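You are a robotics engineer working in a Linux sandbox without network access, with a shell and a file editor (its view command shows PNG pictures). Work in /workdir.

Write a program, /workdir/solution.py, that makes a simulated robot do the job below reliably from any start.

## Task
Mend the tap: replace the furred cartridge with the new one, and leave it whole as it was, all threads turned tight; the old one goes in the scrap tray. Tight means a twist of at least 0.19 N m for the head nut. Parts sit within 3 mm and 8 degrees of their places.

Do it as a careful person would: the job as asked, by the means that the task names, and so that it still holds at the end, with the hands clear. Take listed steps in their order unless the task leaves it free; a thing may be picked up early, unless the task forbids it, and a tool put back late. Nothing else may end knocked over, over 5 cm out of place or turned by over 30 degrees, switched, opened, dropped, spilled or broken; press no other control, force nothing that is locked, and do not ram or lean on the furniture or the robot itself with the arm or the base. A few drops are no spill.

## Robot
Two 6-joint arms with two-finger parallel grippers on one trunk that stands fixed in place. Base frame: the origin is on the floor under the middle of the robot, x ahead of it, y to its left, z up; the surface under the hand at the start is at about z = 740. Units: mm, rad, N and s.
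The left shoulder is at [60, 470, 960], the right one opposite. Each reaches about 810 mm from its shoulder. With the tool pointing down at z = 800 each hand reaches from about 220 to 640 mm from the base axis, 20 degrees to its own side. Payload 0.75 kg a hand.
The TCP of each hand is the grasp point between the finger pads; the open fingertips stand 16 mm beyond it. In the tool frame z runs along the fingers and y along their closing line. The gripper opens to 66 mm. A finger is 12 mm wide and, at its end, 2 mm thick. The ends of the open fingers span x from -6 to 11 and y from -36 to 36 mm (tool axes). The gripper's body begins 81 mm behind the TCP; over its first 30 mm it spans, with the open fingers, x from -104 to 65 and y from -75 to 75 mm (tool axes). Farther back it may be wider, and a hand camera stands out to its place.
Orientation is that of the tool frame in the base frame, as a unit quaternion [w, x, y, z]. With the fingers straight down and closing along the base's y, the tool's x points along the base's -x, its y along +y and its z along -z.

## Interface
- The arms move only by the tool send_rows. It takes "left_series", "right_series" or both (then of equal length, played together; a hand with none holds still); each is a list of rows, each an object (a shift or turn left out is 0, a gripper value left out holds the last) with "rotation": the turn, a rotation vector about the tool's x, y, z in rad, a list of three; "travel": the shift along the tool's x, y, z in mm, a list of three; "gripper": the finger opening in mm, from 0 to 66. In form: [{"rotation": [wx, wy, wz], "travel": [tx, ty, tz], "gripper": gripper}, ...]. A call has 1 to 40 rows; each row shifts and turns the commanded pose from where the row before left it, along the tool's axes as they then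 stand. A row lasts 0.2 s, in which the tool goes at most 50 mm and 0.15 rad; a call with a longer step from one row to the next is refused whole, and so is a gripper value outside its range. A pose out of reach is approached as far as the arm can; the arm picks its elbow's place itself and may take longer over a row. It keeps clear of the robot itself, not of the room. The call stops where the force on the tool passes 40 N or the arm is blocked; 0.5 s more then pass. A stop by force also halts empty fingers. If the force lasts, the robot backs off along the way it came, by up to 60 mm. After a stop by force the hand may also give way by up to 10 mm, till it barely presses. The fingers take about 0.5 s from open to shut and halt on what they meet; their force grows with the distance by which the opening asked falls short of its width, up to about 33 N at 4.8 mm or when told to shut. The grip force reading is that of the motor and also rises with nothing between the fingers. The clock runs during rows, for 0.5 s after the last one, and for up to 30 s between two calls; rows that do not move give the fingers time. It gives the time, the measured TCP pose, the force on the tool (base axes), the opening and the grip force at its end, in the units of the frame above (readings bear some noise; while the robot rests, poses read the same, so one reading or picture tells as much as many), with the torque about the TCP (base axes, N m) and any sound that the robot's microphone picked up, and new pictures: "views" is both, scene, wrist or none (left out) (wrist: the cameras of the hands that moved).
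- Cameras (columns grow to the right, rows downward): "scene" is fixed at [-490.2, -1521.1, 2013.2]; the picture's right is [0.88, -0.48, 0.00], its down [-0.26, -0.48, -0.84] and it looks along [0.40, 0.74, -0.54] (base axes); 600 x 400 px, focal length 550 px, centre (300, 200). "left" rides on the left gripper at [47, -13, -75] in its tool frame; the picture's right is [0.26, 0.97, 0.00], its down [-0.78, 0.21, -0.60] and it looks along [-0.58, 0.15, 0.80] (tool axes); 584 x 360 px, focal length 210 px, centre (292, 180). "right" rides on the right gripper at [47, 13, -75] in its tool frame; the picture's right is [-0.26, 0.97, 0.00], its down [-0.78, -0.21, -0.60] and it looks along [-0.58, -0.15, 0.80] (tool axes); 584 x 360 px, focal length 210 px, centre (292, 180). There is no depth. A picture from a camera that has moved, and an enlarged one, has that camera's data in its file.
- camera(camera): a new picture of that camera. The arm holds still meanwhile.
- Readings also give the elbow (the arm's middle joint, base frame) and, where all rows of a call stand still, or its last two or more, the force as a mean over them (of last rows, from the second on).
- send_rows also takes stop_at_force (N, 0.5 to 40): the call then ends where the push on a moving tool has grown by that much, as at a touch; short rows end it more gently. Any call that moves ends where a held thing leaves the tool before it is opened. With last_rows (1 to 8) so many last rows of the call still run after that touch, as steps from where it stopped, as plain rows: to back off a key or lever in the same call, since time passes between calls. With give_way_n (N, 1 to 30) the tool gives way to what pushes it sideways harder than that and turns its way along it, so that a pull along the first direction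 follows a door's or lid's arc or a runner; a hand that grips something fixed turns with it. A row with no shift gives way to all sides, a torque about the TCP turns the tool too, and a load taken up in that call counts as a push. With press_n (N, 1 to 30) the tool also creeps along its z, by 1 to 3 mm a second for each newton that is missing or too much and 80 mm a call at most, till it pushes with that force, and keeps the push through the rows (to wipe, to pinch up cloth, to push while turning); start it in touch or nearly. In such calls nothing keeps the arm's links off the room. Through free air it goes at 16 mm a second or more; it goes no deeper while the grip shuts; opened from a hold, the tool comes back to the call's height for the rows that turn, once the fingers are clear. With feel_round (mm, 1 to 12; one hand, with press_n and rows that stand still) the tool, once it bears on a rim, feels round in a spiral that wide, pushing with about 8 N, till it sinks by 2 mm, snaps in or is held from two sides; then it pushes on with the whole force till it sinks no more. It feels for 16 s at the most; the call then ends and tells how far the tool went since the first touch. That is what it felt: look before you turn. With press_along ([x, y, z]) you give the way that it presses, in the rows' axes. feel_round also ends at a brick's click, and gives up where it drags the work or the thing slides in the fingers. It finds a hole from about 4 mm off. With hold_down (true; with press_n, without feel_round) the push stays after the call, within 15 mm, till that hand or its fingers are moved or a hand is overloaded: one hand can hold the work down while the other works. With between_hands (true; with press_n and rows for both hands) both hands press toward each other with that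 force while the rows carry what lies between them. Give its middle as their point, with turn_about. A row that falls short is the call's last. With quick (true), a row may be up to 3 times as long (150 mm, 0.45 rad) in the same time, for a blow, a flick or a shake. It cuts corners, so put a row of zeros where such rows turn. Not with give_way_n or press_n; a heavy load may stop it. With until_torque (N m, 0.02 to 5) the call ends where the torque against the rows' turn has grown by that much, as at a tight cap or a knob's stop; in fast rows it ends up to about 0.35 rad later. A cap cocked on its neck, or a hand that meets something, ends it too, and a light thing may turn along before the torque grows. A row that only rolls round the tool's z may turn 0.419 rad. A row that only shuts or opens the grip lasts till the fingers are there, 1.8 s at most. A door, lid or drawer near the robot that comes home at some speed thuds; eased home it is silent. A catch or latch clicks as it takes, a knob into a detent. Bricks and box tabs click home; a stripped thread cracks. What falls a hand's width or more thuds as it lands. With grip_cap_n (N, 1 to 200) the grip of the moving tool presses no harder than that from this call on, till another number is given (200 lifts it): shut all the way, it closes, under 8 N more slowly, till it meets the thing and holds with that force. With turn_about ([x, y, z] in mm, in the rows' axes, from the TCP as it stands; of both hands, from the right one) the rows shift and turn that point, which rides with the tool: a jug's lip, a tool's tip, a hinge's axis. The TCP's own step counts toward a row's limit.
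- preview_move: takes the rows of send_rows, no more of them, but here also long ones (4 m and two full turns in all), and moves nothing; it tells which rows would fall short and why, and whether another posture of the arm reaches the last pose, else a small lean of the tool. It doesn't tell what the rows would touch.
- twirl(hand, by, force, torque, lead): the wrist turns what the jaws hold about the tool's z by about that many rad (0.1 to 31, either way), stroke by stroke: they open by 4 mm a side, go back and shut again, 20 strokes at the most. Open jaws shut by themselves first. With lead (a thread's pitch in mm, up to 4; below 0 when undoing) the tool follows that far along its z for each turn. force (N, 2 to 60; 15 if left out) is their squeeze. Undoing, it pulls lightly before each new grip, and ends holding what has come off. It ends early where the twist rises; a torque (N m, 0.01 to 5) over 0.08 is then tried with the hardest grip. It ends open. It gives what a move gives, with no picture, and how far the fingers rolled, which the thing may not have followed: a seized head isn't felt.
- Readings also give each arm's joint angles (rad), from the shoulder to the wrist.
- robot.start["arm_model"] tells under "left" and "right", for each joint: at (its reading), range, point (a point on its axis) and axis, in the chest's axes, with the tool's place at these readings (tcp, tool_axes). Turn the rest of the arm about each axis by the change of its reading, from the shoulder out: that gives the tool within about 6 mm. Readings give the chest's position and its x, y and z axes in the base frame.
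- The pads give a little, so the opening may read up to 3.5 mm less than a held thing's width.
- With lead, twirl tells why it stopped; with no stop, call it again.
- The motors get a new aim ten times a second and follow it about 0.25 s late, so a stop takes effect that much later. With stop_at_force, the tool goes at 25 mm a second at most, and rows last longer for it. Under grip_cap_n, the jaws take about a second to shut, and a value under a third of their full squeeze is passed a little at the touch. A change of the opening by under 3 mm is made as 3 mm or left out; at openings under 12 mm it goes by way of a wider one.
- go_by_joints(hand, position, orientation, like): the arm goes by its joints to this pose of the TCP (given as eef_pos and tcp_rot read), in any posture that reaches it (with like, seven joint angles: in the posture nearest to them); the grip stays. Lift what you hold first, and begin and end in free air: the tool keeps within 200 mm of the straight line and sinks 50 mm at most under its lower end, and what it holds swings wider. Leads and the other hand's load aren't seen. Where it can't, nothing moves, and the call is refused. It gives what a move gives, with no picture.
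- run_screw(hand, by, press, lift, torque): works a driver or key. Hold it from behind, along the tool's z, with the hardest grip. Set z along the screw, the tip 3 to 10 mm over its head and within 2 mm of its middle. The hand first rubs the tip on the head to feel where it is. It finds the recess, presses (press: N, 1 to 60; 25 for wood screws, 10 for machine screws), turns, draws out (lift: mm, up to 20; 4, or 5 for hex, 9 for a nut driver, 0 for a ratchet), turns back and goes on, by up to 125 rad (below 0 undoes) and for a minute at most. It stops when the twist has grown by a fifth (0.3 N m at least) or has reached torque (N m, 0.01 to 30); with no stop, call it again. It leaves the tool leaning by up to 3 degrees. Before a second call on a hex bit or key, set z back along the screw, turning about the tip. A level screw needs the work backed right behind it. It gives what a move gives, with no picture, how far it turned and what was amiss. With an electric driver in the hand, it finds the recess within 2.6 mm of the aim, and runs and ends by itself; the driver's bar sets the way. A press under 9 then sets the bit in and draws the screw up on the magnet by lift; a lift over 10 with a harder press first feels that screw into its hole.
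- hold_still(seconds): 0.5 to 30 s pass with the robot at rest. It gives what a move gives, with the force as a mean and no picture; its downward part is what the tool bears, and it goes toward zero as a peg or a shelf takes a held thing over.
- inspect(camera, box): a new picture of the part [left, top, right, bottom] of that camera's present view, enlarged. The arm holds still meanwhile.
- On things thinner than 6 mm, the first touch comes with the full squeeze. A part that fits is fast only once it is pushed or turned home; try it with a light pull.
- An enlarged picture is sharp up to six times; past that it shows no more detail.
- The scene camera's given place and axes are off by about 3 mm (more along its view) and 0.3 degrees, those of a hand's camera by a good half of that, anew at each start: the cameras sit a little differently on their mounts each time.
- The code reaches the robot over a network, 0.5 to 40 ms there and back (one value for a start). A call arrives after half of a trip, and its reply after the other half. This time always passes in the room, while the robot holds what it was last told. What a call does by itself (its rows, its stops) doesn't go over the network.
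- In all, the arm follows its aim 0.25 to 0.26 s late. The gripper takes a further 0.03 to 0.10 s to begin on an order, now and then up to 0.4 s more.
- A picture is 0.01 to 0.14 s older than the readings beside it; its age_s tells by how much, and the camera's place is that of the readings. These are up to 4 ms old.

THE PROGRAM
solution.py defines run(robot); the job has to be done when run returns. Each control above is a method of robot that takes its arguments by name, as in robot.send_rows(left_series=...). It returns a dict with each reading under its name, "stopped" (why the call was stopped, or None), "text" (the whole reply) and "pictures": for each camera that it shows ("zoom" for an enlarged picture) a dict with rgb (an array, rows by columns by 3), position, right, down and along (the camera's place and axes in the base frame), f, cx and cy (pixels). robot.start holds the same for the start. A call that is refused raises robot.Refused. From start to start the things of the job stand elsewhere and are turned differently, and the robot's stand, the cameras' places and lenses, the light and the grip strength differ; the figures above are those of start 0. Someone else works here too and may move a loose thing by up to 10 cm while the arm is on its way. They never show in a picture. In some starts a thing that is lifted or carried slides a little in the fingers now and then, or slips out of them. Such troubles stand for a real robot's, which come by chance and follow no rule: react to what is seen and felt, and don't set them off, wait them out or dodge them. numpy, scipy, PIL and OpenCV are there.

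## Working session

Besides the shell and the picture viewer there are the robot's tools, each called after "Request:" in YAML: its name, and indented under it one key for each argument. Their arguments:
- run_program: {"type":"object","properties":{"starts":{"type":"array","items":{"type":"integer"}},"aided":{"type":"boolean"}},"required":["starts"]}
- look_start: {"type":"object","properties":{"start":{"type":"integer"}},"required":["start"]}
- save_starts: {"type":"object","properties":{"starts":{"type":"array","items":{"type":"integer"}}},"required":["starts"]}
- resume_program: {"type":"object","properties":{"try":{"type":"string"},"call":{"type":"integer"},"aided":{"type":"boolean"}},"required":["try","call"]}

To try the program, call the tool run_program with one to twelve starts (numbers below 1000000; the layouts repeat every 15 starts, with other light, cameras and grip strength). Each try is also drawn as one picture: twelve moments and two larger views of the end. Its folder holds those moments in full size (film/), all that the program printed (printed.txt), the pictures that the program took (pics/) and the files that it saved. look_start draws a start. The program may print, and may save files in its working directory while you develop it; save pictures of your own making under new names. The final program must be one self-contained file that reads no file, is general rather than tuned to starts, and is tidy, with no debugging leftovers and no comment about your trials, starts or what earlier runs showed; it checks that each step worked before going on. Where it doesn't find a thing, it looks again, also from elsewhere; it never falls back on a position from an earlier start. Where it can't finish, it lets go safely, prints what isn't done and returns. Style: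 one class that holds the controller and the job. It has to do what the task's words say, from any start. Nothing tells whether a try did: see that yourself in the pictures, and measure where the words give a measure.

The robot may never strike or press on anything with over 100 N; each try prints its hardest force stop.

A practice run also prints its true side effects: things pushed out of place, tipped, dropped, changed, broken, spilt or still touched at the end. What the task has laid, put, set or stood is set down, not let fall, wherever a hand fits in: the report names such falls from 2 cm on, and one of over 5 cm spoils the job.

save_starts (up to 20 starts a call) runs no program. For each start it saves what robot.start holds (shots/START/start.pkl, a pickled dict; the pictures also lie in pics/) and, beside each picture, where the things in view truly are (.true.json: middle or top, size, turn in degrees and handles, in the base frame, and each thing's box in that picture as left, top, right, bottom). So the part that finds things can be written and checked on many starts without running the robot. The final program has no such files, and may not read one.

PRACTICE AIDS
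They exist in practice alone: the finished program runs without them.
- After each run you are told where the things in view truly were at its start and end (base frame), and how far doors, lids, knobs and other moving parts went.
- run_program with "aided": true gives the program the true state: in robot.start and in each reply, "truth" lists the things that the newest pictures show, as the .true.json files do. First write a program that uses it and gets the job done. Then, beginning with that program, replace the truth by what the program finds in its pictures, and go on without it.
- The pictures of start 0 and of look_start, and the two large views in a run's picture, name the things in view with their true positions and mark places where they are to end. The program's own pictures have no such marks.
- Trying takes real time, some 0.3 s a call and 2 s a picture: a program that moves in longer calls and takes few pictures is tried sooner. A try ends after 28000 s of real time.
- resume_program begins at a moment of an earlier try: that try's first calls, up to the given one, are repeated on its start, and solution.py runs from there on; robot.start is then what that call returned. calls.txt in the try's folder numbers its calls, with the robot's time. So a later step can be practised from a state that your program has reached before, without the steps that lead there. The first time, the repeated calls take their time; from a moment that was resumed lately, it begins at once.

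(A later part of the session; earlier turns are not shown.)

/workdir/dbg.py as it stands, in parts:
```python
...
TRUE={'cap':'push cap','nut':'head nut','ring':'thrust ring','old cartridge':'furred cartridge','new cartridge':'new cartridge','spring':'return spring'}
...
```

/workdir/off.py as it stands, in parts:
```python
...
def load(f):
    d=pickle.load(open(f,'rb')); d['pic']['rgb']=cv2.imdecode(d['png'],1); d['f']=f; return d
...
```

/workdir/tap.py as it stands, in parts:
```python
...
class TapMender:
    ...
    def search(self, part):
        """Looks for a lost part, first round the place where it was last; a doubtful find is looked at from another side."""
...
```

Request:
run_program:
  starts: [180,181,182,183,184,185,186,187,188,189,190,191]
  aided: true

```text
start 180: the program ran to its end; ended at 1189 s after 748 calls; force stops 0; side effects: none; picture: runs/043_start180/film.png
truly, at the start (base frame, mm): new cartridge middle [446.0, -225.0, 789.0], turned -90.0 degrees; head nut middle [396.0, -90.0, 871.0], turned -90.0 degrees; push cap middle [396.0, -90.0, 904.0], turned -90.0 degrees; scrap top [393.0, 121.0, 744.0], turned -94.0 degrees; scrap tray middle [393.0, 121.0, 755.0], turned -94.0 degrees; leaflet middle [591.0, -19.0, 873.0], turned -88.0 degrees
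truly, at the end (base frame, mm): new cartridge middle [237.0, -59.0, 756.0], turned -24.0 degrees; thrust ring middle [243.0, -35.0, 758.0], turned -95.0 degrees; return spring middle [286.0, -225.0, 786.0], turned -43.0 degrees; head nut middle [286.0, -225.0, 761.0], turned -44.0 degrees; push cap middle [324.0, -302.0, 758.0], turned -113.0 degrees; furred cartridge middle [392.0, 123.0, 789.0], turned -123.0 degrees; scrap top [393.0, 121.0, 744.0], turned -94.0 degrees; blue tube middle [270.0, -510.0, 743.0]; blue connector middle [398.0, -474.0, 748.0], turned -90.0 degrees; scrap tray middle [393.0, 121.0, 755.0], turned -94.0 degrees; blue connector middle [398.0, -546.0, 748.0], turned -90.0 degrees; pink connector middle [398.0, -604.0, 748.0], turned -90.0 degrees
#296 at_new r=1.20 step=[  0.1 -13.6   0.8] [-0. -0.  0.] at [-108.   92.   42.] ax [-0.  0. 10.]
#431 new cartridge does not go into its place | put_on>seat
#456 at_new r=0.00 step=[2.3 9.5 0.3] [-0.  0. -0.] at [-106.  114.   41.] ax [ 0.  0. 10.]
#456 new cartridge is not where it was | recover>set_aside>set_down>visit>locate
#478 FOUND new [-90. 148.  17.] [4. 9. 1.] (array([-90., 148.,  16.]), 84)
#506 new cartridge lay too close to other things | put_on>fetch>take>drag_clear
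#529 FOUND new [-80. 130.  18.] [ 3. 10.  1.] (array([-79., 131.,  16.]), 84)
#551 new cartridge lay too close to other things | put_on>fetch>take>drag_clear
#571 FOUND new [-112.  111.   18.] [3. 9. 1.] (array([-111.,  111.,   16.]), 84)
#597 right arm was stopped (stopped in row 1 (right hand): th | put_on>fetch>take>drag_clear>rise
#615 FOUND new [-143.   87.   17.] [3. 9. 1.] (array([-143.,   88.,   16.]), 84)
#641 new cartridge lay too close to other things | put_on>fetch>take>drag_clear
#660 FOUND new [-132.   43.   17.] [3. 9. 1.] (array([-132.,   44.,   16.]), 84)
#683 new cartridge lay too close to other things | put_on>fetch>take>drag_clear
#700 FOUND new [-160.   30.   17.] [ 3. 10.  1.] (array([-159.,   31.,   16.]), 84)
#705 at_new r=0.59 step=[ 0.4 -1.2 -0.1] [-1.  0. -2.] at [-160.   25.   16.] ax [ 3. 10.  1.]
#706 left arm was stopped (out of reach) | put_on>fetch>take>move>follow
#709 left arm was stopped (out of reach) | recover>rise>move>follow
#712 left arm was stopped (out of reach) | recover>rise>move>follow
#715 left arm was stopped (out of reach) | recover>rise>move>follow
#718 left arm was stopped (out of reach) | recover>rise>move>follow
#721 left arm was stopped (out of reach) | recover>rise>move>follow
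#724 left arm was stopped (out of reach) | recover>rise>move>follow
#727 left arm was stopped (out of reach) | recover>rise>move>follow
#730 left arm was stopped (out of reach) | recover>rise>move>follow
#741 left arm was stopped (out of reach) | put_on>fetch>take>move>follow
Not done: fit the new cartridge; fit the ring; fit the nut; tighten the nut; fit the spring; feel the spring; fit the cap.
calls 748

start 181: the program ran to its end; ended at 642 s after 516 calls; force stops 0; side effects: none; picture: runs/043_start181/film.png
truly, at the start (base frame, mm): new cartridge middle [496.0, -175.0, 789.0], turned -90.0 degrees; head nut middle [446.0, -40.0, 871.0], turned -90.0 degrees; push cap middle [446.0, -40.0, 904.0], turned -90.0 degrees; scrap top [401.0, 134.0, 744.0], turned -57.0 degrees; scrap tray middle [401.0, 134.0, 755.0], turned -57.0 degrees; leaflet middle [690.0, -10.0, 873.0], turned -84.0 degrees; blue connector middle [448.0, -424.0, 748.0], turned -90.0 degrees; blue tube middle [320.0, -460.0, 743.0]
truly, at the end (base frame, mm): head nut middle [446.0, -40.0, 871.0], turned -73.0 degrees; push cap middle [446.0, -40.0, 904.0], turned -95.0 degrees; furred cartridge middle [400.0, 139.0, 789.0], turned -110.0 degrees; scrap top [401.0, 134.0, 744.0], turned -57.0 degrees; blue tube middle [320.0, -460.0, 743.0]; blue connector middle [448.0, -424.0, 748.0], turned -90.0 degrees; scrap tray middle [401.0, 134.0, 755.0], turned -57.0 degrees; blue connector middle [448.0, -496.0, 748.0], turned -90.0 degrees; pink connector middle [448.0, -554.0, 748.0], turned -90.0 degrees
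The tap is mended.
calls 516

start 182: the program ran to its end; ended at 758 s after 577 calls; force stops 0; side effects: none; picture: runs/043_start182/film.png
truly, at the start (base frame, mm): new cartridge middle [446.0, -125.0, 789.0], turned -90.0 degrees; head nut middle [396.0, 10.0, 871.0], turned -90.0 degrees; push cap middle [396.0, 10.0, 904.0], turned -90.0 degrees; scrap top [358.0, 209.0, 744.0], turned -87.0 degrees; scrap tray middle [358.0, 209.0, 755.0], turned -87.0 degrees; leaflet middle [624.0, 89.0, 873.0], turned -86.0 degrees; blue connector middle [398.0, -374.0, 748.0], turned -90.0 degrees; blue tube middle [270.0, -410.0, 743.0]
truly, at the end (base frame, mm): head nut middle [396.0, 10.0, 871.0], turned 15.0 degrees; push cap middle [396.0, 10.0, 904.0], turned -104.0 degrees; furred cartridge middle [360.0, 207.0, 789.0], turned -77.0 degrees; scrap top [358.0, 209.0, 744.0], turned -87.0 degrees; blue tube middle [270.0, -410.0, 743.0]; blue connector middle [398.0, -374.0, 748.0], turned -90.0 degrees; scrap tray middle [358.0, 209.0, 755.0], turned -87.0 degrees; blue connector middle [398.0, -446.0, 748.0], turned -90.0 degrees; pink connector middle [398.0, -504.0, 748.0], turned -90.0 degrees
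#155 nut slipped out of the fingers | take_off>fetch>take>rise>move
#176 FOUND nut [ -3.   0. 142.] [ 0. -0. 10.] (array([  0.,   0., 139.]), 0)
The tap is mended.
calls 577

start 183: the program ran to its end; ended at 697 s after 524 calls; force stops 0; side effects: none; picture: runs/043_start183/film.png
truly, at the start (base frame, mm): new cartridge middle [446.0, -125.0, 789.0], turned -90.0 degrees; head nut middle [396.0, 10.0, 871.0], turned -90.0 degrees; push cap middle [396.0, 10.0, 904.0], turned -90.0 degrees; scrap top [345.0, 162.0, 744.0], turned -90.0 degrees; scrap tray middle [345.0, 162.0, 755.0], turned -90.0 degrees; blue connector middle [398.0, -374.0, 748.0], turned -90.0 degrees; leaflet middle [661.0, 43.0, 873.0], turned -102.0 degrees; blue tube middle [270.0, -410.0, 743.0]
truly, at the end (base frame, mm): return spring middle [396.0, 10.0, 896.0], turned -131.0 degrees; head nut middle [396.0, 10.0, 871.0], turned -127.0 degrees; push cap middle [396.0, 10.0, 904.0], turned -90.0 degrees; furred cartridge middle [347.0, 162.0, 789.0], turned -84.0 degrees; scrap top [346.0, 162.0, 744.0], turned -90.0 degrees; blue tube middle [270.0, -410.0, 743.0]; blue connector middle [398.0, -374.0, 748.0], turned -90.0 degrees; scrap tray middle [346.0, 162.0, 755.0], turned -90.0 degrees; blue connector middle [398.0, -446.0, 748.0], turned -90.0 degrees; pink connector middle [398.0, -504.0, 748.0], turned -90.0 degrees
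The tap is mended.
calls 524

start 184: the program ran to its end; ended at 666 s after 527 calls; force stops 0; side effects: none; picture: runs/043_start184/film.png
truly, at the start (base frame, mm): new cartridge middle [446.0, -175.0, 789.0], turned -90.0 degrees; head nut middle [396.0, -40.0, 871.0], turned -90.0 degrees; push cap middle [396.0, -40.0, 904.0], turned -90.0 degrees; scrap top [414.0, 162.0, 744.0], turned -109.0 degrees; scrap tray middle [414.0, 162.0, 755.0], turned -109.0 degrees; leaflet middle [619.0, -127.0, 873.0], turned -88.0 degrees; blue connector middle [398.0, -424.0, 748.0], turned -90.0 degrees; blue tube middle [270.0, -460.0, 743.0]
truly, at the end (base frame, mm): head nut middle [396.0, -40.0, 871.0], turned -94.0 degrees; push cap middle [396.0, -40.0, 904.0], turned -91.0 degrees; furred cartridge middle [416.0, 159.0, 789.0], turned -74.0 degrees; scrap top [414.0, 162.0, 744.0], turned -109.0 degrees; blue tube middle [270.0, -460.0, 743.0]; blue connector middle [398.0, -424.0, 748.0], turned -90.0 degrees; blue connector middle [398.0, -496.0, 748.0], turned -90.0 degrees; scrap tray middle [414.0, 162.0, 755.0], turned -109.0 degrees; pink connector middle [398.0, -554.0, 748.0], turned -90.0 degrees
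The tap is mended.
calls 527

start 185: the program ran to its end; ended at 639 s after 514 calls; force stops 1, the hardest at 40 N; side effects: none; picture: runs/043_start185/film.png
truly, at the start (base frame, mm): new cartridge middle [446.0, -175.0, 789.0], turned -90.0 degrees; head nut middle [396.0, -40.0, 871.0], turned -90.0 degrees; push cap middle [396.0, -40.0, 904.0], turned -90.0 degrees; scrap top [377.0, 161.0, 744.0], turned -114.0 degrees; scrap tray middle [377.0, 161.0, 755.0], turned -114.0 degrees; leaflet middle [651.0, -150.0, 873.0], turned -108.0 degrees; blue connector middle [398.0, -424.0, 748.0], turned -90.0 degrees; blue tube middle [270.0, -460.0, 743.0]
truly, at the end (base frame, mm): return spring middle [395.0, -41.0, 896.0], turned -45.0 degrees; head nut middle [396.0, -40.0, 871.0], turned -41.0 degrees; push cap middle [396.0, -40.0, 904.0], turned -92.0 degrees; furred cartridge middle [375.0, 161.0, 789.0], turned -79.0 degrees; scrap top [378.0, 160.0, 744.0], turned -114.0 degrees; blue tube middle [270.0, -460.0, 743.0]; blue connector middle [398.0, -424.0, 748.0], turned -90.0 degrees; scrap tray middle [378.0, 160.0, 755.0], turned -114.0 degrees; blue connector middle [398.0, -496.0, 748.0], turned -90.0 degrees; pink connector middle [398.0, -554.0, 748.0], turned -90.0 degrees
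#124 right arm was stopped (stopped in row 1 (right hand): th | unscrew>lower>follow
The tap is mended.
calls 514

start 186: the program ran to its end; ended at 627 s after 496 calls; force stops 0; side effects: none; picture: runs/043_start186/film.png
truly, at the start (base frame, mm): new cartridge middle [496.0, -175.0, 789.0], turned -90.0 degrees; head nut middle [446.0, -40.0, 871.0], turned -90.0 degrees; push cap middle [446.0, -40.0, 904.0], turned -90.0 degrees; scrap top [481.0, 167.0, 744.0], turned -98.0 degrees; scrap tray middle [481.0, 167.0, 755.0], turned -98.0 degrees; blue connector middle [448.0, -424.0, 748.0], turned -90.0 degrees; blue tube middle [320.0, -460.0, 743.0]; leaflet middle [705.0, -52.0, 873.0], turned -89.0 degrees
truly, at the end (base frame, mm): head nut middle [446.0, -40.0, 871.0], turned -110.0 degrees; push cap middle [446.0, -40.0, 904.0], turned -93.0 degrees; furred cartridge middle [480.0, 165.0, 789.0], turned -72.0 degrees; scrap top [481.0, 167.0, 744.0], turned -98.0 degrees; blue tube middle [320.0, -460.0, 743.0]; blue connector middle [448.0, -424.0, 748.0], turned -90.0 degrees; blue connector middle [448.0, -496.0, 748.0], turned -90.0 degrees; scrap tray middle [481.0, 167.0, 755.0], turned -98.0 degrees; pink connector middle [448.0, -554.0, 748.0], turned -90.0 degrees
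The tap is mended.
calls 496

start 187: the program ran to its end; ended at 643 s after 506 calls; force stops 0; side effects: none; picture: runs/043_start187/film.png
truly, at the start (base frame, mm): new cartridge middle [496.0, -225.0, 789.0], turned -90.0 degrees; head nut middle [446.0, -90.0, 871.0], turned -90.0 degrees; push cap middle [446.0, -90.0, 904.0], turned -90.0 degrees; scrap top [445.0, 129.0, 744.0], turned -94.0 degrees; scrap tray middle [445.0, 129.0, 755.0], turned -94.0 degrees
truly, at the end (base frame, mm): head nut middle [446.0, -90.0, 871.0], turned -41.0 degrees; push cap middle [446.0, -90.0, 904.0], turned -92.0 degrees; furred cartridge middle [442.0, 132.0, 789.0], turned -119.0 degrees; scrap top [445.0, 129.0, 744.0], turned -94.0 degrees; blue tube middle [320.0, -510.0, 743.0]; blue connector middle [448.0, -474.0, 748.0], turned -90.0 degrees; scrap tray middle [445.0, 129.0, 755.0], turned -94.0 degrees; blue connector middle [448.0, -546.0, 748.0], turned -90.0 degrees; pink connector middle [448.0, -604.0, 748.0], turned -90.0 degrees
#280 held_new r=1.12 step=[ 2.5  0.4 13.1] [ 0. -1.  0.] at [  49. -136.  111.] ax [-0. -0. 10.]
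#280 slide new 13
The tap is mended.
calls 506

start 188: the program ran to its end; ended at 637 s after 488 calls; force stops 0; side effects: none; picture: runs/043_start188/film.png
truly, at the start (base frame, mm): new cartridge middle [446.0, -225.0, 789.0], turned -90.0 degrees; head nut middle [396.0, -90.0, 871.0], turned -90.0 degrees; push cap middle [396.0, -90.0, 904.0], turned -90.0 degrees; scrap top [399.0, 80.0, 744.0], turned -96.0 degrees; scrap tray middle [399.0, 80.0, 755.0], turned -96.0 degrees; blue connector middle [398.0, -474.0, 748.0], turned -90.0 degrees; leaflet middle [600.0, -177.0, 873.0], turned -88.0 degrees; blue tube middle [270.0, -510.0, 743.0]; blue connector middle [398.0, -546.0, 748.0], turned -90.0 degrees; pink connector middle [398.0, -604.0, 748.0], turned -90.0 degrees
truly, at the end (base frame, mm): thrust ring middle [397.0, -89.0, 877.0], turned -147.0 degrees; return spring middle [395.0, -90.0, 896.0], turned -58.0 degrees; head nut middle [396.0, -90.0, 872.0], turned -60.0 degrees; push cap middle [396.0, -90.0, 904.0], turned -50.0 degrees; furred cartridge middle [398.0, 78.0, 789.0], turned -111.0 degrees; scrap top [400.0, 80.0, 744.0], turned -96.0 degrees; blue tube middle [270.0, -510.0, 743.0]; blue connector middle [398.0, -474.0, 748.0], turned -90.0 degrees; blue connector middle [398.0, -546.0, 748.0], turned -90.0 degrees; scrap tray middle [400.0, 80.0, 755.0], turned -96.0 degrees; leaflet middle [600.0, -177.0, 873.0], turned -88.0 degrees; pink connector middle [398.0, -604.0, 748.0], turned -90.0 degrees
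The tap is mended.
calls 488

start 189: the program ran to its end; ended at 664 s after 513 calls; force stops 1, the hardest at 40 N; side effects: none; picture: runs/043_start189/film.png
truly, at the start (base frame, mm): new cartridge middle [446.0, -75.0, 789.0], turned -90.0 degrees; head nut middle [396.0, 60.0, 871.0], turned -90.0 degrees; push cap middle [396.0, 60.0, 904.0], turned -90.0 degrees; scrap top [312.0, 262.0, 744.0], turned -90.0 degrees; scrap tray middle [312.0, 262.0, 755.0], turned -90.0 degrees; blue connector middle [398.0, -324.0, 748.0], turned -90.0 degrees; leaflet middle [617.0, 57.0, 873.0], turned -90.0 degrees; blue tube middle [270.0, -360.0, 743.0]; blue connector middle [398.0, -396.0, 748.0], turned -90.0 degrees
truly, at the end (base frame, mm): head nut middle [396.0, 60.0, 871.0], turned -86.0 degrees; push cap middle [396.0, 60.0, 904.0], turned -89.0 degrees; furred cartridge middle [311.0, 262.0, 789.0], turned -81.0 degrees; scrap top [312.0, 262.0, 744.0], turned -90.0 degrees; scrap tray middle [312.0, 262.0, 755.0], turned -90.0 degrees; blue tube middle [270.0, -360.0, 743.0]; blue connector middle [398.0, -324.0, 748.0], turned -90.0 degrees; blue connector middle [398.0, -396.0, 748.0], turned -90.0 degrees; pink connector middle [398.0, -454.0, 748.0], turned -90.0 degrees
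#123 left arm was stopped (stopped in row 1 (left hand): the  | unscrew>lower>follow
#196 held_rin r=0.63 step=[-1.3 -0.2  1.2] [-0.  0.  0.] at [  1.   1. 212.] ax [-0.  0. 10.]
#439 sight r at [  1.   1. 206.] ok=False good=26 whole=0.39 shift=[ 0. -0.  0.] rot=[ 0.  0. -0.]
The tap is mended.
calls 513

start 190: the program ran to its end; ended at 668 s after 528 calls; force stops 0; side effects: none; picture: runs/043_start190/film.png
truly, at the start (base frame, mm): new cartridge middle [496.0, -225.0, 789.0], turned -90.0 degrees; head nut middle [446.0, -90.0, 871.0], turned -90.0 degrees; push cap middle [446.0, -90.0, 904.0], turned -90.0 degrees; scrap top [410.0, 117.0, 744.0], turned -112.0 degrees; scrap tray middle [410.0, 117.0, 755.0], turned -112.0 degrees; blue connector middle [448.0, -474.0, 748.0], turned -90.0 degrees; blue tube middle [320.0, -510.0, 743.0]
truly, at the end (base frame, mm): return spring middle [445.0, -89.0, 896.0], turned -64.0 degrees; head nut middle [446.0, -90.0, 871.0], turned -62.0 degrees; push cap middle [446.0, -90.0, 904.0], turned -92.0 degrees; furred cartridge middle [411.0, 120.0, 789.0], turned -123.0 degrees; scrap top [410.0, 117.0, 744.0], turned -112.0 degrees; blue tube middle [320.0, -510.0, 743.0]; blue connector middle [448.0, -474.0, 748.0], turned -90.0 degrees; scrap tray middle [410.0, 117.0, 755.0], turned -112.0 degrees; blue connector middle [448.0, -546.0, 748.0], turned -90.0 degrees; pink connector middle [448.0, -604.0, 748.0], turned -90.0 degrees
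The tap is mended.
calls 528

start 191: the program ran to its end; ended at 665 s after 545 calls; force stops 0; side effects: none; picture: runs/043_start191/film.png
truly, at the start (base frame, mm): new cartridge middle [446.0, -175.0, 789.0], turned -90.0 degrees; head nut middle [396.0, -40.0, 871.0], turned -90.0 degrees; push cap middle [396.0, -40.0, 904.0], turned -90.0 degrees; scrap top [350.0, 154.0, 744.0], turned -100.0 degrees; scrap tray middle [350.0, 154.0, 755.0], turned -100.0 degrees; leaflet middle [621.0, -120.0, 873.0], turned -99.0 degrees; blue connector middle [398.0, -424.0, 748.0], turned -90.0 degrees; blue tube middle [270.0, -460.0, 743.0]
truly, at the end (base frame, mm): return spring middle [395.0, -40.0, 896.0], turned -57.0 degrees; head nut middle [396.0, -40.0, 871.0], turned -60.0 degrees; push cap middle [396.0, -40.0, 904.0], turned -83.0 degrees; furred cartridge middle [350.0, 152.0, 789.0], turned -81.0 degrees; scrap top [350.0, 154.0, 744.0], turned -100.0 degrees; blue tube middle [270.0, -460.0, 743.0]; blue connector middle [398.0, -424.0, 748.0], turned -90.0 degrees; scrap tray middle [350.0, 154.0, 755.0], turned -100.0 degrees; blue connector middle [398.0, -496.0, 748.0], turned -90.0 degrees; pink connector middle [398.0, -554.0, 748.0], turned -90.0 degrees
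#464 slide cap 17
#464 cap has slid in the fingers | put_on
The tap is mended.
calls 545
```

```bash
cd /workdir; cat tr.py; grep -n "" runs/043_start185/log.txt | sed -n '/==== unscrew/,/==== take_off nut/p' | cut -c1-260 | head -50; python3 tr.py 043_start185 112 128
```

```text
import sys,pickle,numpy as np
sys.path.insert(0,'/workdir'); from tap import *
np.set_printoptions(precision=2,suppress=True,linewidth=200)
d=pickle.load(open(f'runs/{sys.argv[1]}/trace.pkl','rb')); a,b=map(int,sys.argv[2:4])
for t in d['trace']:
    if a<=t['n']<=b and t['control']=='send_rows':
        side='left' if 'left_series' in t['kw'] else 'right'; arm=d[side]; q=t['q'+side[0]]; T=true_tool(arm,q,t['x'+side[0]])[0]; c=t['c'+side[0]]
        txt=[l for l in t['r']['text'].split('\n') if 'reach' in l or 'stopped' in l.lower() or 'heard' in l]
        print(t['n'],side[0],len(t['kw'][side+'_series']),T[:3,3].round().astype(int),np.array(attitude(T)),'q',q,'dc %.2f'%np.abs(c-q).max(),'Fz',t['r'][side+'_wrist_force'][2],'g',t['r'][side+'_finger_gap'],' '.join(txt)[:int(sys.argv[4]) if len(sys.argv)>4 else 150])
33:#68 ==== unscrew  t=104
34:#73 sight r at [  0.  -0. 200.] ok=True good=176 whole=0.80 shift=[-0.  -0.2 -0.1] rot=[-0.  0. -0.]
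35:#74 at_nut r=0.93 step=[-0.4  0.3  0.4] [1. 1. 0.] at [ -0.   0. 128.] ax [ 0. -0. 10.]
36:#74       w=0.50 sh=0.43 su=1.0 guess [  0.   0. 128.] gap=62.1  true [  0.   0. 131.] tilt 0
37:#83 t=131 stroke r p=[  0.9  -0.2 136.9] Fz=-3.8 Tz=-0.03 gap=41.3 q=[0.91, 0.77, 1.0, 0.0, 1.37, -2.0]
38:#91 t=144 stroke r p=[ -0.7   0.2 137.1] Fz=0.6 Tz=0.18 gap=43.2 q=[0.91, 0.77, 1.0, 0.01, 1.37, -1.99]
39:#102 t=160 stroke r p=[  0.7  -0.3 140. ] Fz=-5.8 Tz=0.11 gap=41.3 q=[0.91, 0.77, 0.99, 0.0, 1.38, -1.99]
40:#110 t=173 stroke r p=[ -1.5   0.2 141.7] Fz=-2.4 Tz=0.12 gap=42.9 q=[0.91, 0.76, 0.99, 0.01, 1.39, -1.99]
41:#124 STOP stopped in row 1 (right hand): the force on the tool passed its limit at 40 N (the reading
42:#124 lower  -> None
43:#124 Trouble: the right arm was stopped (stopped in row 1 (right hand): the force on the tool passed its limit at 40 N (the readings are from after the stop); the commanded pose is now the measured one) in unscrew>lower>follow
44:#124 ==== recover  t=192
45:#129 ==== take_off nut t=199
112 r 1 [ -2   0 142] [2.96 0.01] q [ 0.91  0.76  0.99  0.    1.39 -1.99] dc 0.01 Fz -0.5 g 59.8 
113 r 18 [ -1   0 142] [-1.02  0.01] q [0.91 0.76 0.99 0.   1.39 1.99] dc 0.01 Fz 0.8 g 59.8 
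114 r 1 [  0  -1 141] [-1.09  0.01] q [0.91 0.77 0.99 0.   1.39 2.06] dc 0.01 Fz 0.8 g 59.8 
115 r 1 [  0   0 141] [-1.09  0.01] q [0.91 0.77 0.99 0.01 1.39 2.06] dc 0.01 Fz 0.5 g 59.8 
116 r 1 [ -1   0 141] [-1.09  0.01] q [0.91 0.77 0.99 0.01 1.39 2.06] dc 0.01 Fz -0.2 g 59.8 
117 r 1 [  0   0 137] [-1.09  0.  ] q [0.91 0.77 1.   0.01 1.37 2.06] dc 0.01 Fz -0.4 g 42.6 
118 r 17 [  1  -1 140] [2.95 0.  ] q [ 0.91  0.77  0.98  0.    1.39 -1.99] dc 0.02 Fz -1.2 g 41.9 
119 r 1 [  1  -1 139] [2.96 0.  ] q [ 0.91  0.77  0.99  0.    1.39 -1.99] dc 0.01 Fz -2.9 g 41.9 
120 r 1 [ -1  -2 140] [2.96 0.01] q [ 0.91  0.77  0.98  0.    1.4  -1.99] dc 0.01 Fz -3.6 g 41.9 
121 r 1 [ -1  -2 143] [2.96 0.01] q [ 0.91  0.77  0.97  0.    1.41 -1.99] dc 0.02 Fz -4.9 g 41.9 
122 r 1 [  0  -2 145] [2.95 0.01] q [ 0.91  0.77  0.97  0.    1.42 -1.99] dc 0.02 Fz -3.7 g 41.9 
123 r 1 [ -1  -2 145] [2.95 0.01] q [ 0.91  0.77  0.97  0.    1.42 -1.98] dc 0.02 Fz -5.9 g 41.9 
124 r 1 [ -1   0 140] [2.95 0.  ] q [ 0.91  0.77  0.98  0.    1.39 -1.99] dc 0.02 Fz -1.5 g 41.3 stopped in row 1 (right hand): the force on the tool passed its limit at 40 N (the readings are from after the stop); the commanded pose is now the me
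125 l 1 [-143  366  302] [-0.48  0.02] q [ 0.66 -0.38  2.02 -0.07  1.51  0.17] dc 0.01 Fz -0.4 g 65.9 
126 l 1 [-143  366  302] [-0.48  0.02] q [ 0.66 -0.38  2.02 -0.07  1.51  0.17] dc 0.01 Fz -0.6 g 65.9 
127 r 1 [  0   0 140] [2.95 0.  ] q [ 0.91  0.77  0.98  0.    1.39 -1.99] dc 0.01 Fz -1.2 g 41.3 
128 r 1 [  0   0 140] [2.95 0.  ] q [ 0.91  0.77  0.98  0.    1.39 -1.98] dc 0.01 Fz -0.6 g 61.4 
```

```bash
cd /workdir; awk '{n=substr($1,2)+0} n>=255 && n<=480' runs/043_start180/log.txt | cut -c1-230
```

```text
#255 lower 4(-3,-1|2) 2(-3,-1|3) 1(-1,-1|2) -0(0,-2|6) -0(0,-3|6) -0(1,-3|14) -> -0.3
#255 t=350 let go old cartridge l p=[ -4.3 208.3  83.1] Fz=13.9 Tz=-0.03 gap=8.0 q=[0.67, 0.49, 1.82, 0.68, 0.62, -1.46]
#261 at_old r=1.22 step=[-0.3  2.4 -0.1] [0. 0. 0.] at [ -4. 211.  45.] ax [ 0. -0. 10.]
#261       w=0.75 sh=0.47 su=0.5 guess [ -4.  208.6  45. ] gap=30.9  true [ -4. 213.  49.] tilt 0
#265 tray True [ -2.5 210. ] err [ 0.5 -1. ] 4.0
#265 ==== put_on new cartridge t=362
#270 sight r at [  49. -133.  125.] ok=True good=81 whole=0.68 shift=[0.1 0.1 0.2] rot=[ 0.1  0.  -0.1]
#271 at_new r=1.18 step=[-0.1  0.9  1.3] [ 1. -1. -0.] at [  50. -134.   46.] ax [-0. -0. 10.]
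#271       w=0.59 sh=0.59 su=1.6 guess [  50.5 -135.2   45.1] gap=29.8  true [  50. -135.   49.] tilt 0
#279 t=380 close new cartridge r p=[  51.9 -131.6   84. ] Fz=0.2 Tz=0.07 gap=7.8 q=[0.54, 0.54, 1.6, 0.08, 1.0, -0.4]
#281 held_new r=1.02 step=[ 6.6 -0.2 -3.2] [  0. -13.   0.] at [  52. -133.  131.] ax [-1. -2. 10.]
#281       w=0.60 sh=0.50 su=1.6 guess [  51.  -133.4  158.2] gap=7.8  true [  51. -133.  130.] tilt 0
#285 held_new r=1.10 step=[ 0.  -0.   0.3] [-0.  0. -0.] at [-106.  105.   74.] ax [-0.  0. 10.]
#285       w=0.59 sh=0.50 su=0.1 guess [-106.9  111.2  100.9] gap=7.8  true [-107.  105.   74.] tilt 14
#290 lower 6(1,-0|4) 6(1,-0|4) 5(1,1|10) -> 5.1
#290 t=401 let go new cartridge r p=[-109.7  116.4   78.5] Fz=10.1 Tz=0.07 gap=8.0 q=[1.15, 1.03, 0.71, -0.03, 1.62, -0.35]
#296 !! at_new r=1.20 step=[  0.1 -13.6   0.8] [-0. -0.  0.] at [-108.   92.   42.] ax [-0.  0. 10.]
#296       w=0.56 sh=0.63 su=2.4 guess [-108.4  106.1   41. ] gap=30.9  true [-109.   93.   45.] tilt 0
#299 at_new r=1.21 step=[-0.1 -0.2  0.1] [ 0. -0.  0.] at [-108.   92.   42.] ax [-0. -0. 10.]
#299       w=0.61 sh=0.61 su=0.2 guess [-108.3   92.5   41.8] gap=30.9  true [-109.   93.   45.] tilt 0
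#302 at_new r=1.19 step=[-0.2 -0.  -0.2] [0. 0. 0.] at [-109.   92.   42.] ax [-0. -0. 10.]
#302       w=0.59 sh=0.61 su=0.2 guess [-108.5   92.3   41.9] gap=30.9  true [-109.   93.   45.] tilt 0
#307 t=418 close new cartridge r p=[-107.9   94.8   78.9] Fz=0.6 Tz=0.0 gap=7.8 q=[1.09, 0.75, 1.23, 0.08, 1.16, 0.09]
#309 held_new r=1.08 step=[-0.1 -0.2  0.2] [ 1. -0.  0.] at [-109.   92.  121.] ax [-0.  0. 10.]
#309       w=0.60 sh=0.48 su=0.9 guess [-109.8   91.7  152.4] gap=7.8  true [-109.   92.  125.] tilt 0
#313 sight r at [ -0.   3. 206.] ok=True good=150 whole=0.79 shift=[-0.2 -0.   0.2] rot=[0.  0.1 0. ]
#314 held_new r=1.03 step=[4.  0.3 1.4] [  1. -10.   0.] at [ -1.   1. 168.] ax [-1. -1. 10.]
#314       w=0.41 sh=0.62 su=2.7 guess [ -2.4   0.2 200.3] gap=7.8  true [ -2.   0. 172.] tilt 1
#324 lower 36(-0,-1|-0) 36(0,-0|1) 33(0,-0|4) 33(1,0|7) -> 33.1
#327 held_new r=1.10 step=[1.4 0.6 0.4] [ 1. -3.  0.] at [  2.   1. 174.] ax [-1. -0. 10.]
#327       w=0.49 sh=0.62 su=1.4 guess [  3.3   4.3 206.8] gap=7.8  true [  1.   1. 179.] tilt 10
#342 lower 44(-1,-0|0) 39(-1,-0|1) 34(-1,-1|0) 33(-1,-0|4) 33(0,0|9) -> 32.8
#345 held_new r=1.15 step=[-0.4  0.9 -2.4] [1. 3. 0.] at [ -1.  -1. 172.] ax [-0.  1. 10.]
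#345       w=0.51 sh=0.64 su=2.3 guess [  2.7   4.3 201.5] gap=7.8  true [ -1.   0. 174.] tilt 15
#352 lower 40(-0,-0|-2) 37(-0,0|0) 34(0,0|2) 34(0,0|8) -> 34.1
#355 held_new r=1.18 step=[ 0.4  0.2 -0.6] [ 1. -1.  0.] at [  4.   3. 175.] ax [-1.  0. 10.]
#355       w=0.55 sh=0.63 su=0.8 guess [  5.5   6.4 204.5] gap=7.8  true [  3.   3. 176.] tilt 11
#373 lower 39(0,0|2) 36(-0,-0|5) 36(-0,-0|2) 36(1,0|7) 35(1,1|10) -> 35.3
#376 held_new r=1.17 step=[ 0.3  0.2 -1. ] [0. 2. 0.] at [ -0.  -0. 176.] ax [-1.  1. 10.]
#376       w=0.55 sh=0.62 su=0.6 guess [  2.7   3.8 204.5] gap=7.8  true [ -1.   0. 177.] tilt 14
#381 lower 38(0,0|0) 38(0,0|0) 37(0,0|5) 37(0,0|7) -> 36.7
#384 held_new r=1.14 step=[ 0.5  0.  -0.6] [ 0. -0.  0.] at [ -2.   1. 171.] ax [-1.  0. 10.]
#384       w=0.52 sh=0.62 su=0.3 guess [  1.    4.9 198.7] gap=7.8  true [ -2.   1. 171.] tilt 13
#409 lower 37(-1,-0|6) 37(-0,1|6) 37(-0,1|9) 37(-0,1|10) 36(1,3|13) -> 35.5
#412 held_new r=1.15 step=[ 1.2 -0.1  0. ] [0. 0. 0.] at [  2.   1. 172.] ax [-1.  0. 10.]
#412       w=0.52 sh=0.63 su=0.5 guess [  5.7   6.2 199.9] gap=7.8  true [  2.   1. 173.] tilt 17
#420 lower 39(-0,-0|1) 36(0,0|2) 35(0,-0|6) 35(1,0|8) -> 34.6
#423 held_new r=1.17 step=[ 0.4 -0.   0.5] [ 0. -0.  0.] at [  5.   5. 178.] ax [-1.  1. 10.]
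#423       w=0.53 sh=0.64 su=0.3 guess [  9.   10.6 206.1] gap=7.8  true [  4.   5. 179.] tilt 20
#429 lower 39(-1,-2|0) 39(-1,-2|-1) 39(0,-1|0) 36(1,1|7) -> 36.0
#431 Trouble: the new cartridge does not go into its place in put_on>seat
#431 ==== recover  t=528
#450 lower 26(2,-1|1) 25(2,0|2) 22(2,-0|2) 17(2,-1|3) 17(2,-1|4) 17(2,-1|9) -> 17.0
#450 t=548 let go new cartridge r p=[-104.1  114.3   77. ] Fz=8.9 Tz=-0.01 gap=7.8 q=[1.1, 0.98, 0.81, 0.08, 1.52, 0.1]
#456 !! at_new r=0.00 step=[2.3 9.5 0.3] [-0.  0. -0.] at [-106.  114.   41.] ax [ 0.  0. 10.]
#456       w=0.21 sh=0.06 su=1.7 guess [-107.8  104.1   41. ] gap=30.9  true [-90. 148.  16.] tilt 84
#456 Trouble: the new cartridge is not where it was in recover>set_aside>set_down>visit>locate
#456 ==== recover  t=554
#461 ==== search new cartridge t=562
#465 sight l at [-120.  171.  248.] ok=True good=131 whole=0.70 shift=[ 0.3  0.  -0.4] rot=[-0.   0.   0.1]
#467 find_new r=0.84 step=[-5.6 -6.2  0.1] [ 0. -0.  4.] at [-92. 144.  16.] ax [4. 9. 1.]
#467       w=0.48 sh=0.41 su=1.1 guess [-90.5 155.   41. ] gap=65.9  true [-90. 148.  16.] tilt 84
#468 find_new r=0.27B step=[ -7.9 -23.4   0.2] [-2. 16.  1.] at [ 62. 222.  39.] ax [8. 0. 6.]
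#468       w=0.28 sh=0.25 su=3.3 guess [ 68.1 245.6  41. ] gap=65.9  true [-90. 148.  16.] tilt 84
#469 find_new r=0.00 step=[16.4  3.   0. ] [ 0. -1.  0.] at [39. 76. 41.] ax [-0. -0. 10.]
#469       w=0.11 sh=0.02 su=2.2 guess [22.5 73.  41. ] gap=65.9  true [-90. 148.  16.] tilt 84
#470 find_new r=0.00 step=[29.3 28.9 -0.2] [ 0. -0.  0.] at [-118.  136.   41.] ax [-0. -0. 10.]
#470       w=0.12 sh=0.01 su=5.1 guess [-147.2  107.4   41. ] gap=65.9  true [-90. 148.  16.] tilt 84
#473 sight l at [-155.  172.  249.] ok=True good=59 whole=0.57 shift=[ 0.1  0.1 -0. ] rot=[ 0.  0. -0.]
#475 find_new r=1.05 step=[-0.8 -0.1  1.3] [ 1. -1.  4.] at [-92. 144.  17.] ax [4. 9. 1.]
#475       w=0.58 sh=0.52 su=1.1 guess [-100.7  146.5   41. ] gap=65.9  true [-90. 148.  16.] tilt 84
#476 find_new r=0.00 step=[-8.5 15.2 -0.9] [-1.  0. -0.] at [69. 17. 40.] ax [ 0.  0. 10.]
#476       w=0.10 sh=0.11 su=2.3 guess [77.1  1.9 41. ] gap=65.9  true [-90. 148.  16.] tilt 84
#477 find_new r=0.14B step=[-34.1   9.6  -0.9] [-1. -2. 11.] at [ 68. 203.  15.] ax [ 9. -3.  1.]
#477       w=0.14 sh=0.16 su=4.7 guess [ 77.1 192.2  41. ] gap=65.9  true [-90. 148.  16.] tilt 84
#478 find_new r=0.00 step=[-3.6 -9.  -0.2] [0. 0. 0.] at [-176.  308.   41.] ax [ 0. -0. 10.]
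#478       w=0.04 sh=0.06 su=1.3 guess [-172.2  316.8   41. ] gap=65.9  true [-90. 148.  16.] tilt 84
#478 !! FOUND new [-90. 148.  17.] [4. 9. 1.] (array([-90., 148.,  16.]), 84)
#478 ==== put_on new cartridge t=619
```

```bash
cd /workdir; ls runs/043_start180/dbg | sed -n '1,200p' | tr '\n' ' ' | cut -c1-3000; cat mont.py; cat b11.py off.py; d=runs/043_start180/dbg; python3 mont.py /tmp/m1.png 3 1 $d/0281* $d/0285* $d/0309* $d/0314* $d/0327* $d/0345*
```

```text
0003_sight.jpg 0005_sight.jpg 0007_sight.jpg 0009_sight.jpg 0011_sight.jpg 0013_sight.jpg 0015_sight.jpg 0018_tray.jpg 0021_sight.jpg 0023_sight.jpg 0025_sight.jpg 0027_sight.jpg 0029_sight.jpg 0031_sight.jpg 0033_sight.jpg 0037_sight.jpg 0038_at_cap.jpg 0047_held_cap.jpg 0050_held_cap.jpg 0062_at_cap.jpg 0067_sight.jpg 0068_at_nut.jpg 0131_sight.jpg 0132_at_nut.jpg 0143_held_nut.jpg 0146_held_nut.jpg 0158_at_nut.jpg 0163_sight.jpg 0164_at_rin.jpg 0187_held_old.jpg 0189_held_rin.jpg 0192_sight.jpg 0193_held_new.jpg 0194_held_rin.jpg 0222_sight.jpg 0223_at_rin.jpg 0229_sight.jpg 0230_at_old.jpg 0238_held_old.jpg 0241_tray.jpg 0244_tray.jpg 0247_held_old.jpg 0261_at_old.jpg 0265_tray.jpg 0270_sight.jpg 0271_at_new.jpg 0281_held_new.jpg 0285_held_new.jpg 0296_at_new.jpg 0299_at_new.jpg 0302_at_new.jpg 0309_held_new.jpg 0313_sight.jpg 0314_held_new.jpg 0327_held_new.jpg 0345_held_new.jpg 0355_held_new.jpg 0376_held_new.jpg 0384_held_new.jpg 0412_held_new.jpg 0423_held_new.jpg 0456_at_new.jpg 0465_sight.jpg 0466_pic.jpg 0467_find_new.jpg 0468_find_new.jpg 0469_find_new.jpg 0470_find_new.jpg 0473_sight.jpg 0474_pic.jpg 0475_find_new.jpg 0476_find_new.jpg 0477_find_new.jpg 0478_find_new.jpg 0483_at_new.jpg 0516_sight.jpg 0517_pic.jpg 0518_find_new.jpg 0519_find_new.jpg 0520_find_new.jpg 0521_find_new.jpg 0524_sight.jpg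 0525_pic.jpg 0526_find_new.jpg 0527_find_new.jpg 0528_find_new.jpg 0529_find_new.jpg 0534_at_new.jpg 0561_sight.jpg 0562_pic.jpg 0563_find_new.jpg 0564_find_new.jpg 0567_sight.jpg 0568_pic.jpg 0569_find_new.jpg 0570_find_new.jpg 0571_find_new.jpg 0576_at_new.jpg 0606_sight.jpg 0607_pic.jpg 0608_find_new.jpg 0609_find_new.jpg 0610_find_new.jpg 0613_sight.jpg 0614_pic.jpg 0615_find_new.jpg 0619_at_new.jpg 0650_sight.jpg 0651_pic.jpg 0652_find_new.jpg 0653_find_new.jpg 0654_find_new.jpg 0657_sight.jpg 0658_pic.jpg 0659_find_new.jpg 0660_find_new.jpg 0664_at_new.jpg 0692_sight.jpg 0693_pic.jpg 0694_find_new.jpg 0697_sight.jpg 0698_pic.jpg 0699_find_new.jpg 0700_find_new.jpg 0705_at_new.jpg 0740_at_new.jpg 
import sys
from PIL import Image, ImageDraw
def mont(out, files, cols=3, scale=1.0):
    ims=[Image.open(f).convert('RGB') for f in files]
    w=int(max(i.width for i in ims)*scale); h=int(max(i.height for i in ims)*scale)
    rows=(len(ims)+cols-1)//cols
    W=Image.new('RGB',(w*cols,h*rows))
    for k,(i,f) in enumerate(zip(ims,files)):
        if scale!=1: i=i.resize((int(i.width*scale),int(i.height*scale)),Image.LANCZOS)
        d=ImageDraw.Draw(i); d.rectangle([0,0,150,12],fill=(0,0,0)); d.text((2,0),f.split('/')[-1][:24],fill=(255,255,0))
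        W.paste(i,(w*(k%cols),h*(k//cols)))
    W.save(out)
if __name__=='__main__':
    mont(sys.argv[1], sys.argv[4:], int(sys.argv[2]), float(sys.argv[3]))
from off import *
from multiprocessing import Pool
def job(f):
    d=load(f)
    if not d['hold'] or d['origin'] is None or 'spring' not in d['parts']: return
    s=Off(d); name,local=d['hold']; p=s.part[name[:3]]
    if name[:3]!=f[-7:-4]: return
    t=s.true(p)
    if not t: return
    prior=np.degrees(np.arccos(abs((d['tool']@local)[2,2])))
    s.arm.hold=SimpleNamespace(part=p,local=local.copy(),slide=0.); R=[]; ex=s.examine
    def examine(*a): R.append(ex(*a)); return R[-1]
    s.examine=examine; ok=s.check_hold(s.arm)
    return f,name,R[0].rating,s.arm.hold.slide,apply(R[0].pose,UP*max(x[1] for x in p.drums)/2)-t[0],prior,np.degrees(np.arccos(abs(R[0].pose[2,2]))),min(t[1],180-t[1])
if __name__=='__main__':
    R=[r for r in Pool(2).map(job,sorted(glob.glob('runs/*/shots/*held_'+sys.argv[1]+'*')),4) if r]
    G=[r for r in R if abs(r[5]-r[7])<8]
    print(len(R),len(G),np.percentile([r[2] for r in G],[0,10,50]).round(2).tolist(),np.percentile(np.abs([r[4] for r in G]),[50,95,100],axis=0))
    for r in G:
        if r[2]<.7 or abs(r[3])>5 or np.linalg.norm(r[4])>5 or abs(r[6]-r[7])>5: print(r[0][5:-4].replace('/shots/',' '),round(r[2],2),round(r[3]),r[4].round(),np.round(r[5:]))
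    print('bad prior',[(r[0][5:15],r[0][-17:-13],np.round(r[5:]).tolist()) for r in R if abs(r[5]-r[7])>=8 and '036_start4' not in r[0] and '037' not in r[0]])
# offline stand-in: a TapMender whose arm sees a saved shot
import glob,pickle,sys,time,re,numpy as np,cv2,tap
from tap import *
from dbg import draw,TRUE
cv2.setNumThreads(1)
np.set_printoptions(precision=1,suppress=True,linewidth=200)
START=pickle.load(open('/workdir/shots/0/start.pkl','rb'))
def load(f):
    d=pickle.load(open(f,'rb')); d['pic']['rgb']=cv2.imdecode(d['png'],1); d['f']=f; return d
tap.true_camera=lambda arm,q,x=None: arm.cam
class Off(TapMender):
    def __init__(s,d):
        super().__init__(SimpleNamespace(start=START)); s.d=d; s.arm=a=getattr(s,d['arm']); a.cam=d['cam']; a.gap=d['gap']
        for q in s.parts: q.pose,q.placed=d["parts"][q.name][:2]
        s.tray=d['tray'] if np.ndim(d['tray'])==2 else None; s.part={q.name[:3]:q for q in s.parts}
        if d['origin'] is not None:
            for b in s.arms: b.x[15:17]=b.points[1,:2]-d['origin'][:2]
    def pose(s,arm): return s.d['tool']
    def enlarge(s,*a,**k): return s.d['pic']
    def whole_view(s,*a): return s.d['pic']
    def true(s,part):
        for t in s.d['truth'] or []:
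            if t['name']==TRUE[part.name]: return np.array(t['centre'])-s.d['origin'],t['tilt'],t['yaw']
    def overlay(s,part,pose): return draw(s.d['pic'],s.d['cam'],lathe(s.drums(part),pose,s.d['cam'][:3,3]))
def montage(ims,cols,out='/tmp/a.png',scale=1.):
    h=max(i.shape[0] for i in ims); w=max(i.shape[1] for i in ims); rows=-(-len(ims)//cols); M=np.zeros((rows*h,cols*w,3),np.uint8)
    for k,i in enumerate(ims): M[k//cols*h:k//cols*h+i.shape[0],k%cols*w:k%cols*w+i.shape[1]]=i
    cv2.imwrite(out,cv2.resize(M,None,fx=scale,fy=scale,interpolation=cv2.INTER_AREA))
def label(im,t):
    im=np.ascontiguousarray(im); cv2.rectangle(im,(0,0),(8*len(t),16),(0,0,0),-1); cv2.putText(im,t,(2,12),0,.42,(0,255,255),1); return im
```

View /tmp/m1.png

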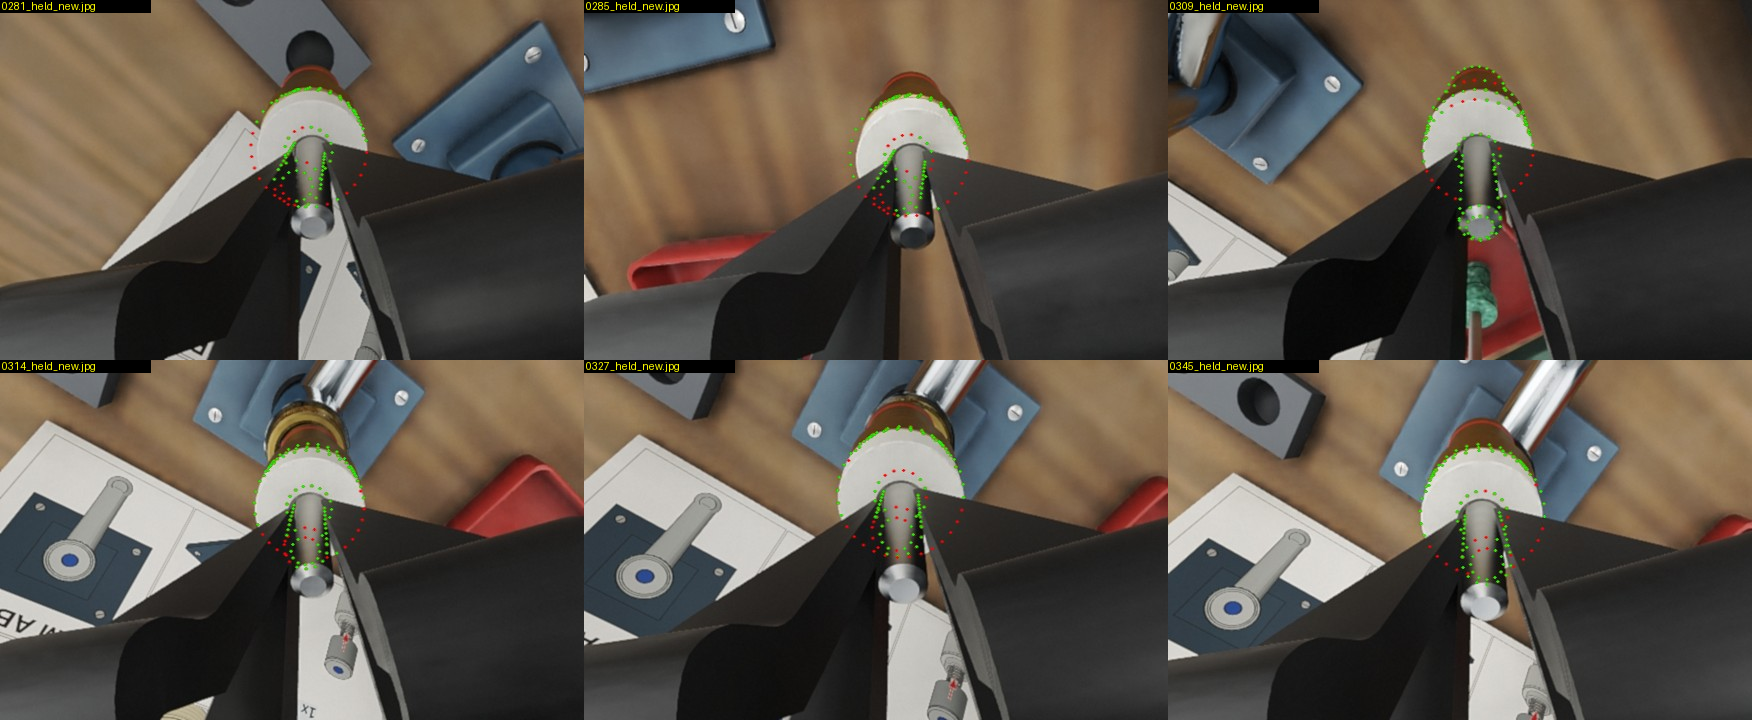

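```bash
cd /workdir; ls -d runs/*/shots | cut -d/ -f2 | cut -d_ -f1 | sort | uniq -c; cat > b15.py <<'E'
from off import *
import collections
rows=[]
for r in sorted(glob.glob('runs/*/shots')):
    first=None
    for f in sorted(glob.glob(r+'/*.pkl')):
        if not re.search('held_|at_',f): continue
        d=pickle.load(open(f,'rb'))
        if not d['hold']: first=None; continue
        name,local=d['hold']
        if name[:3]!=f[-7:-4] or d['origin'] is None: continue
        if first is None or first[0]!=name: first=(name,local.copy(),abs((d['tool']@local)[2,2])>.8,0)
        t=[t for t in d['truth'] or [] if t['name']==TRUE[name]]
        if not t: continue
        t=t[0]; P=d['tool']@first[1]; pred=np.degrees(np.arccos(np.clip(P[2,2],-1,1)))
        cur=np.degrees(np.arccos(np.clip((d['tool']@local)[2,2],-1,1)))
        rows.append((f[5:-4].replace('/shots/',' '),name[:3],first[2],pred,cur,t['tilt']))
for key in sorted({(r[1],r[2]) for r in rows}):
    R=[r for r in rows if (r[1],r[2])==key]; e=np.array([abs(r[3]-r[5]) for r in R])
    print(key,len(R),np.percentile(e,[50,90,97,100]).round(1))
    for r,x in zip(R,e):
        if x>6: print('     ',r[0],np.round(r[3:]).astype(int).tolist())
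E
python3 b15.py
```

```text
      1 008
      1 009
      1 010
      1 011
      1 012
      1 013
      1 014
      1 018
      4 019
      1 021
     12 022
      4 023
     10 024
      2 025
      5 027
      2 028
      4 029
      4 031
      4 032
      4 033
      4 034
      4 035
      4 036
      1 037
     12 039
      1 040
     12 042
     12 043Traceback (most recent call last):
  File "/workdir/b15.py", line 10, in <module>
    name,local=d['hold']
    ^^^^^^^^^^
ValueError: too many values to unpack (expected 2)
```

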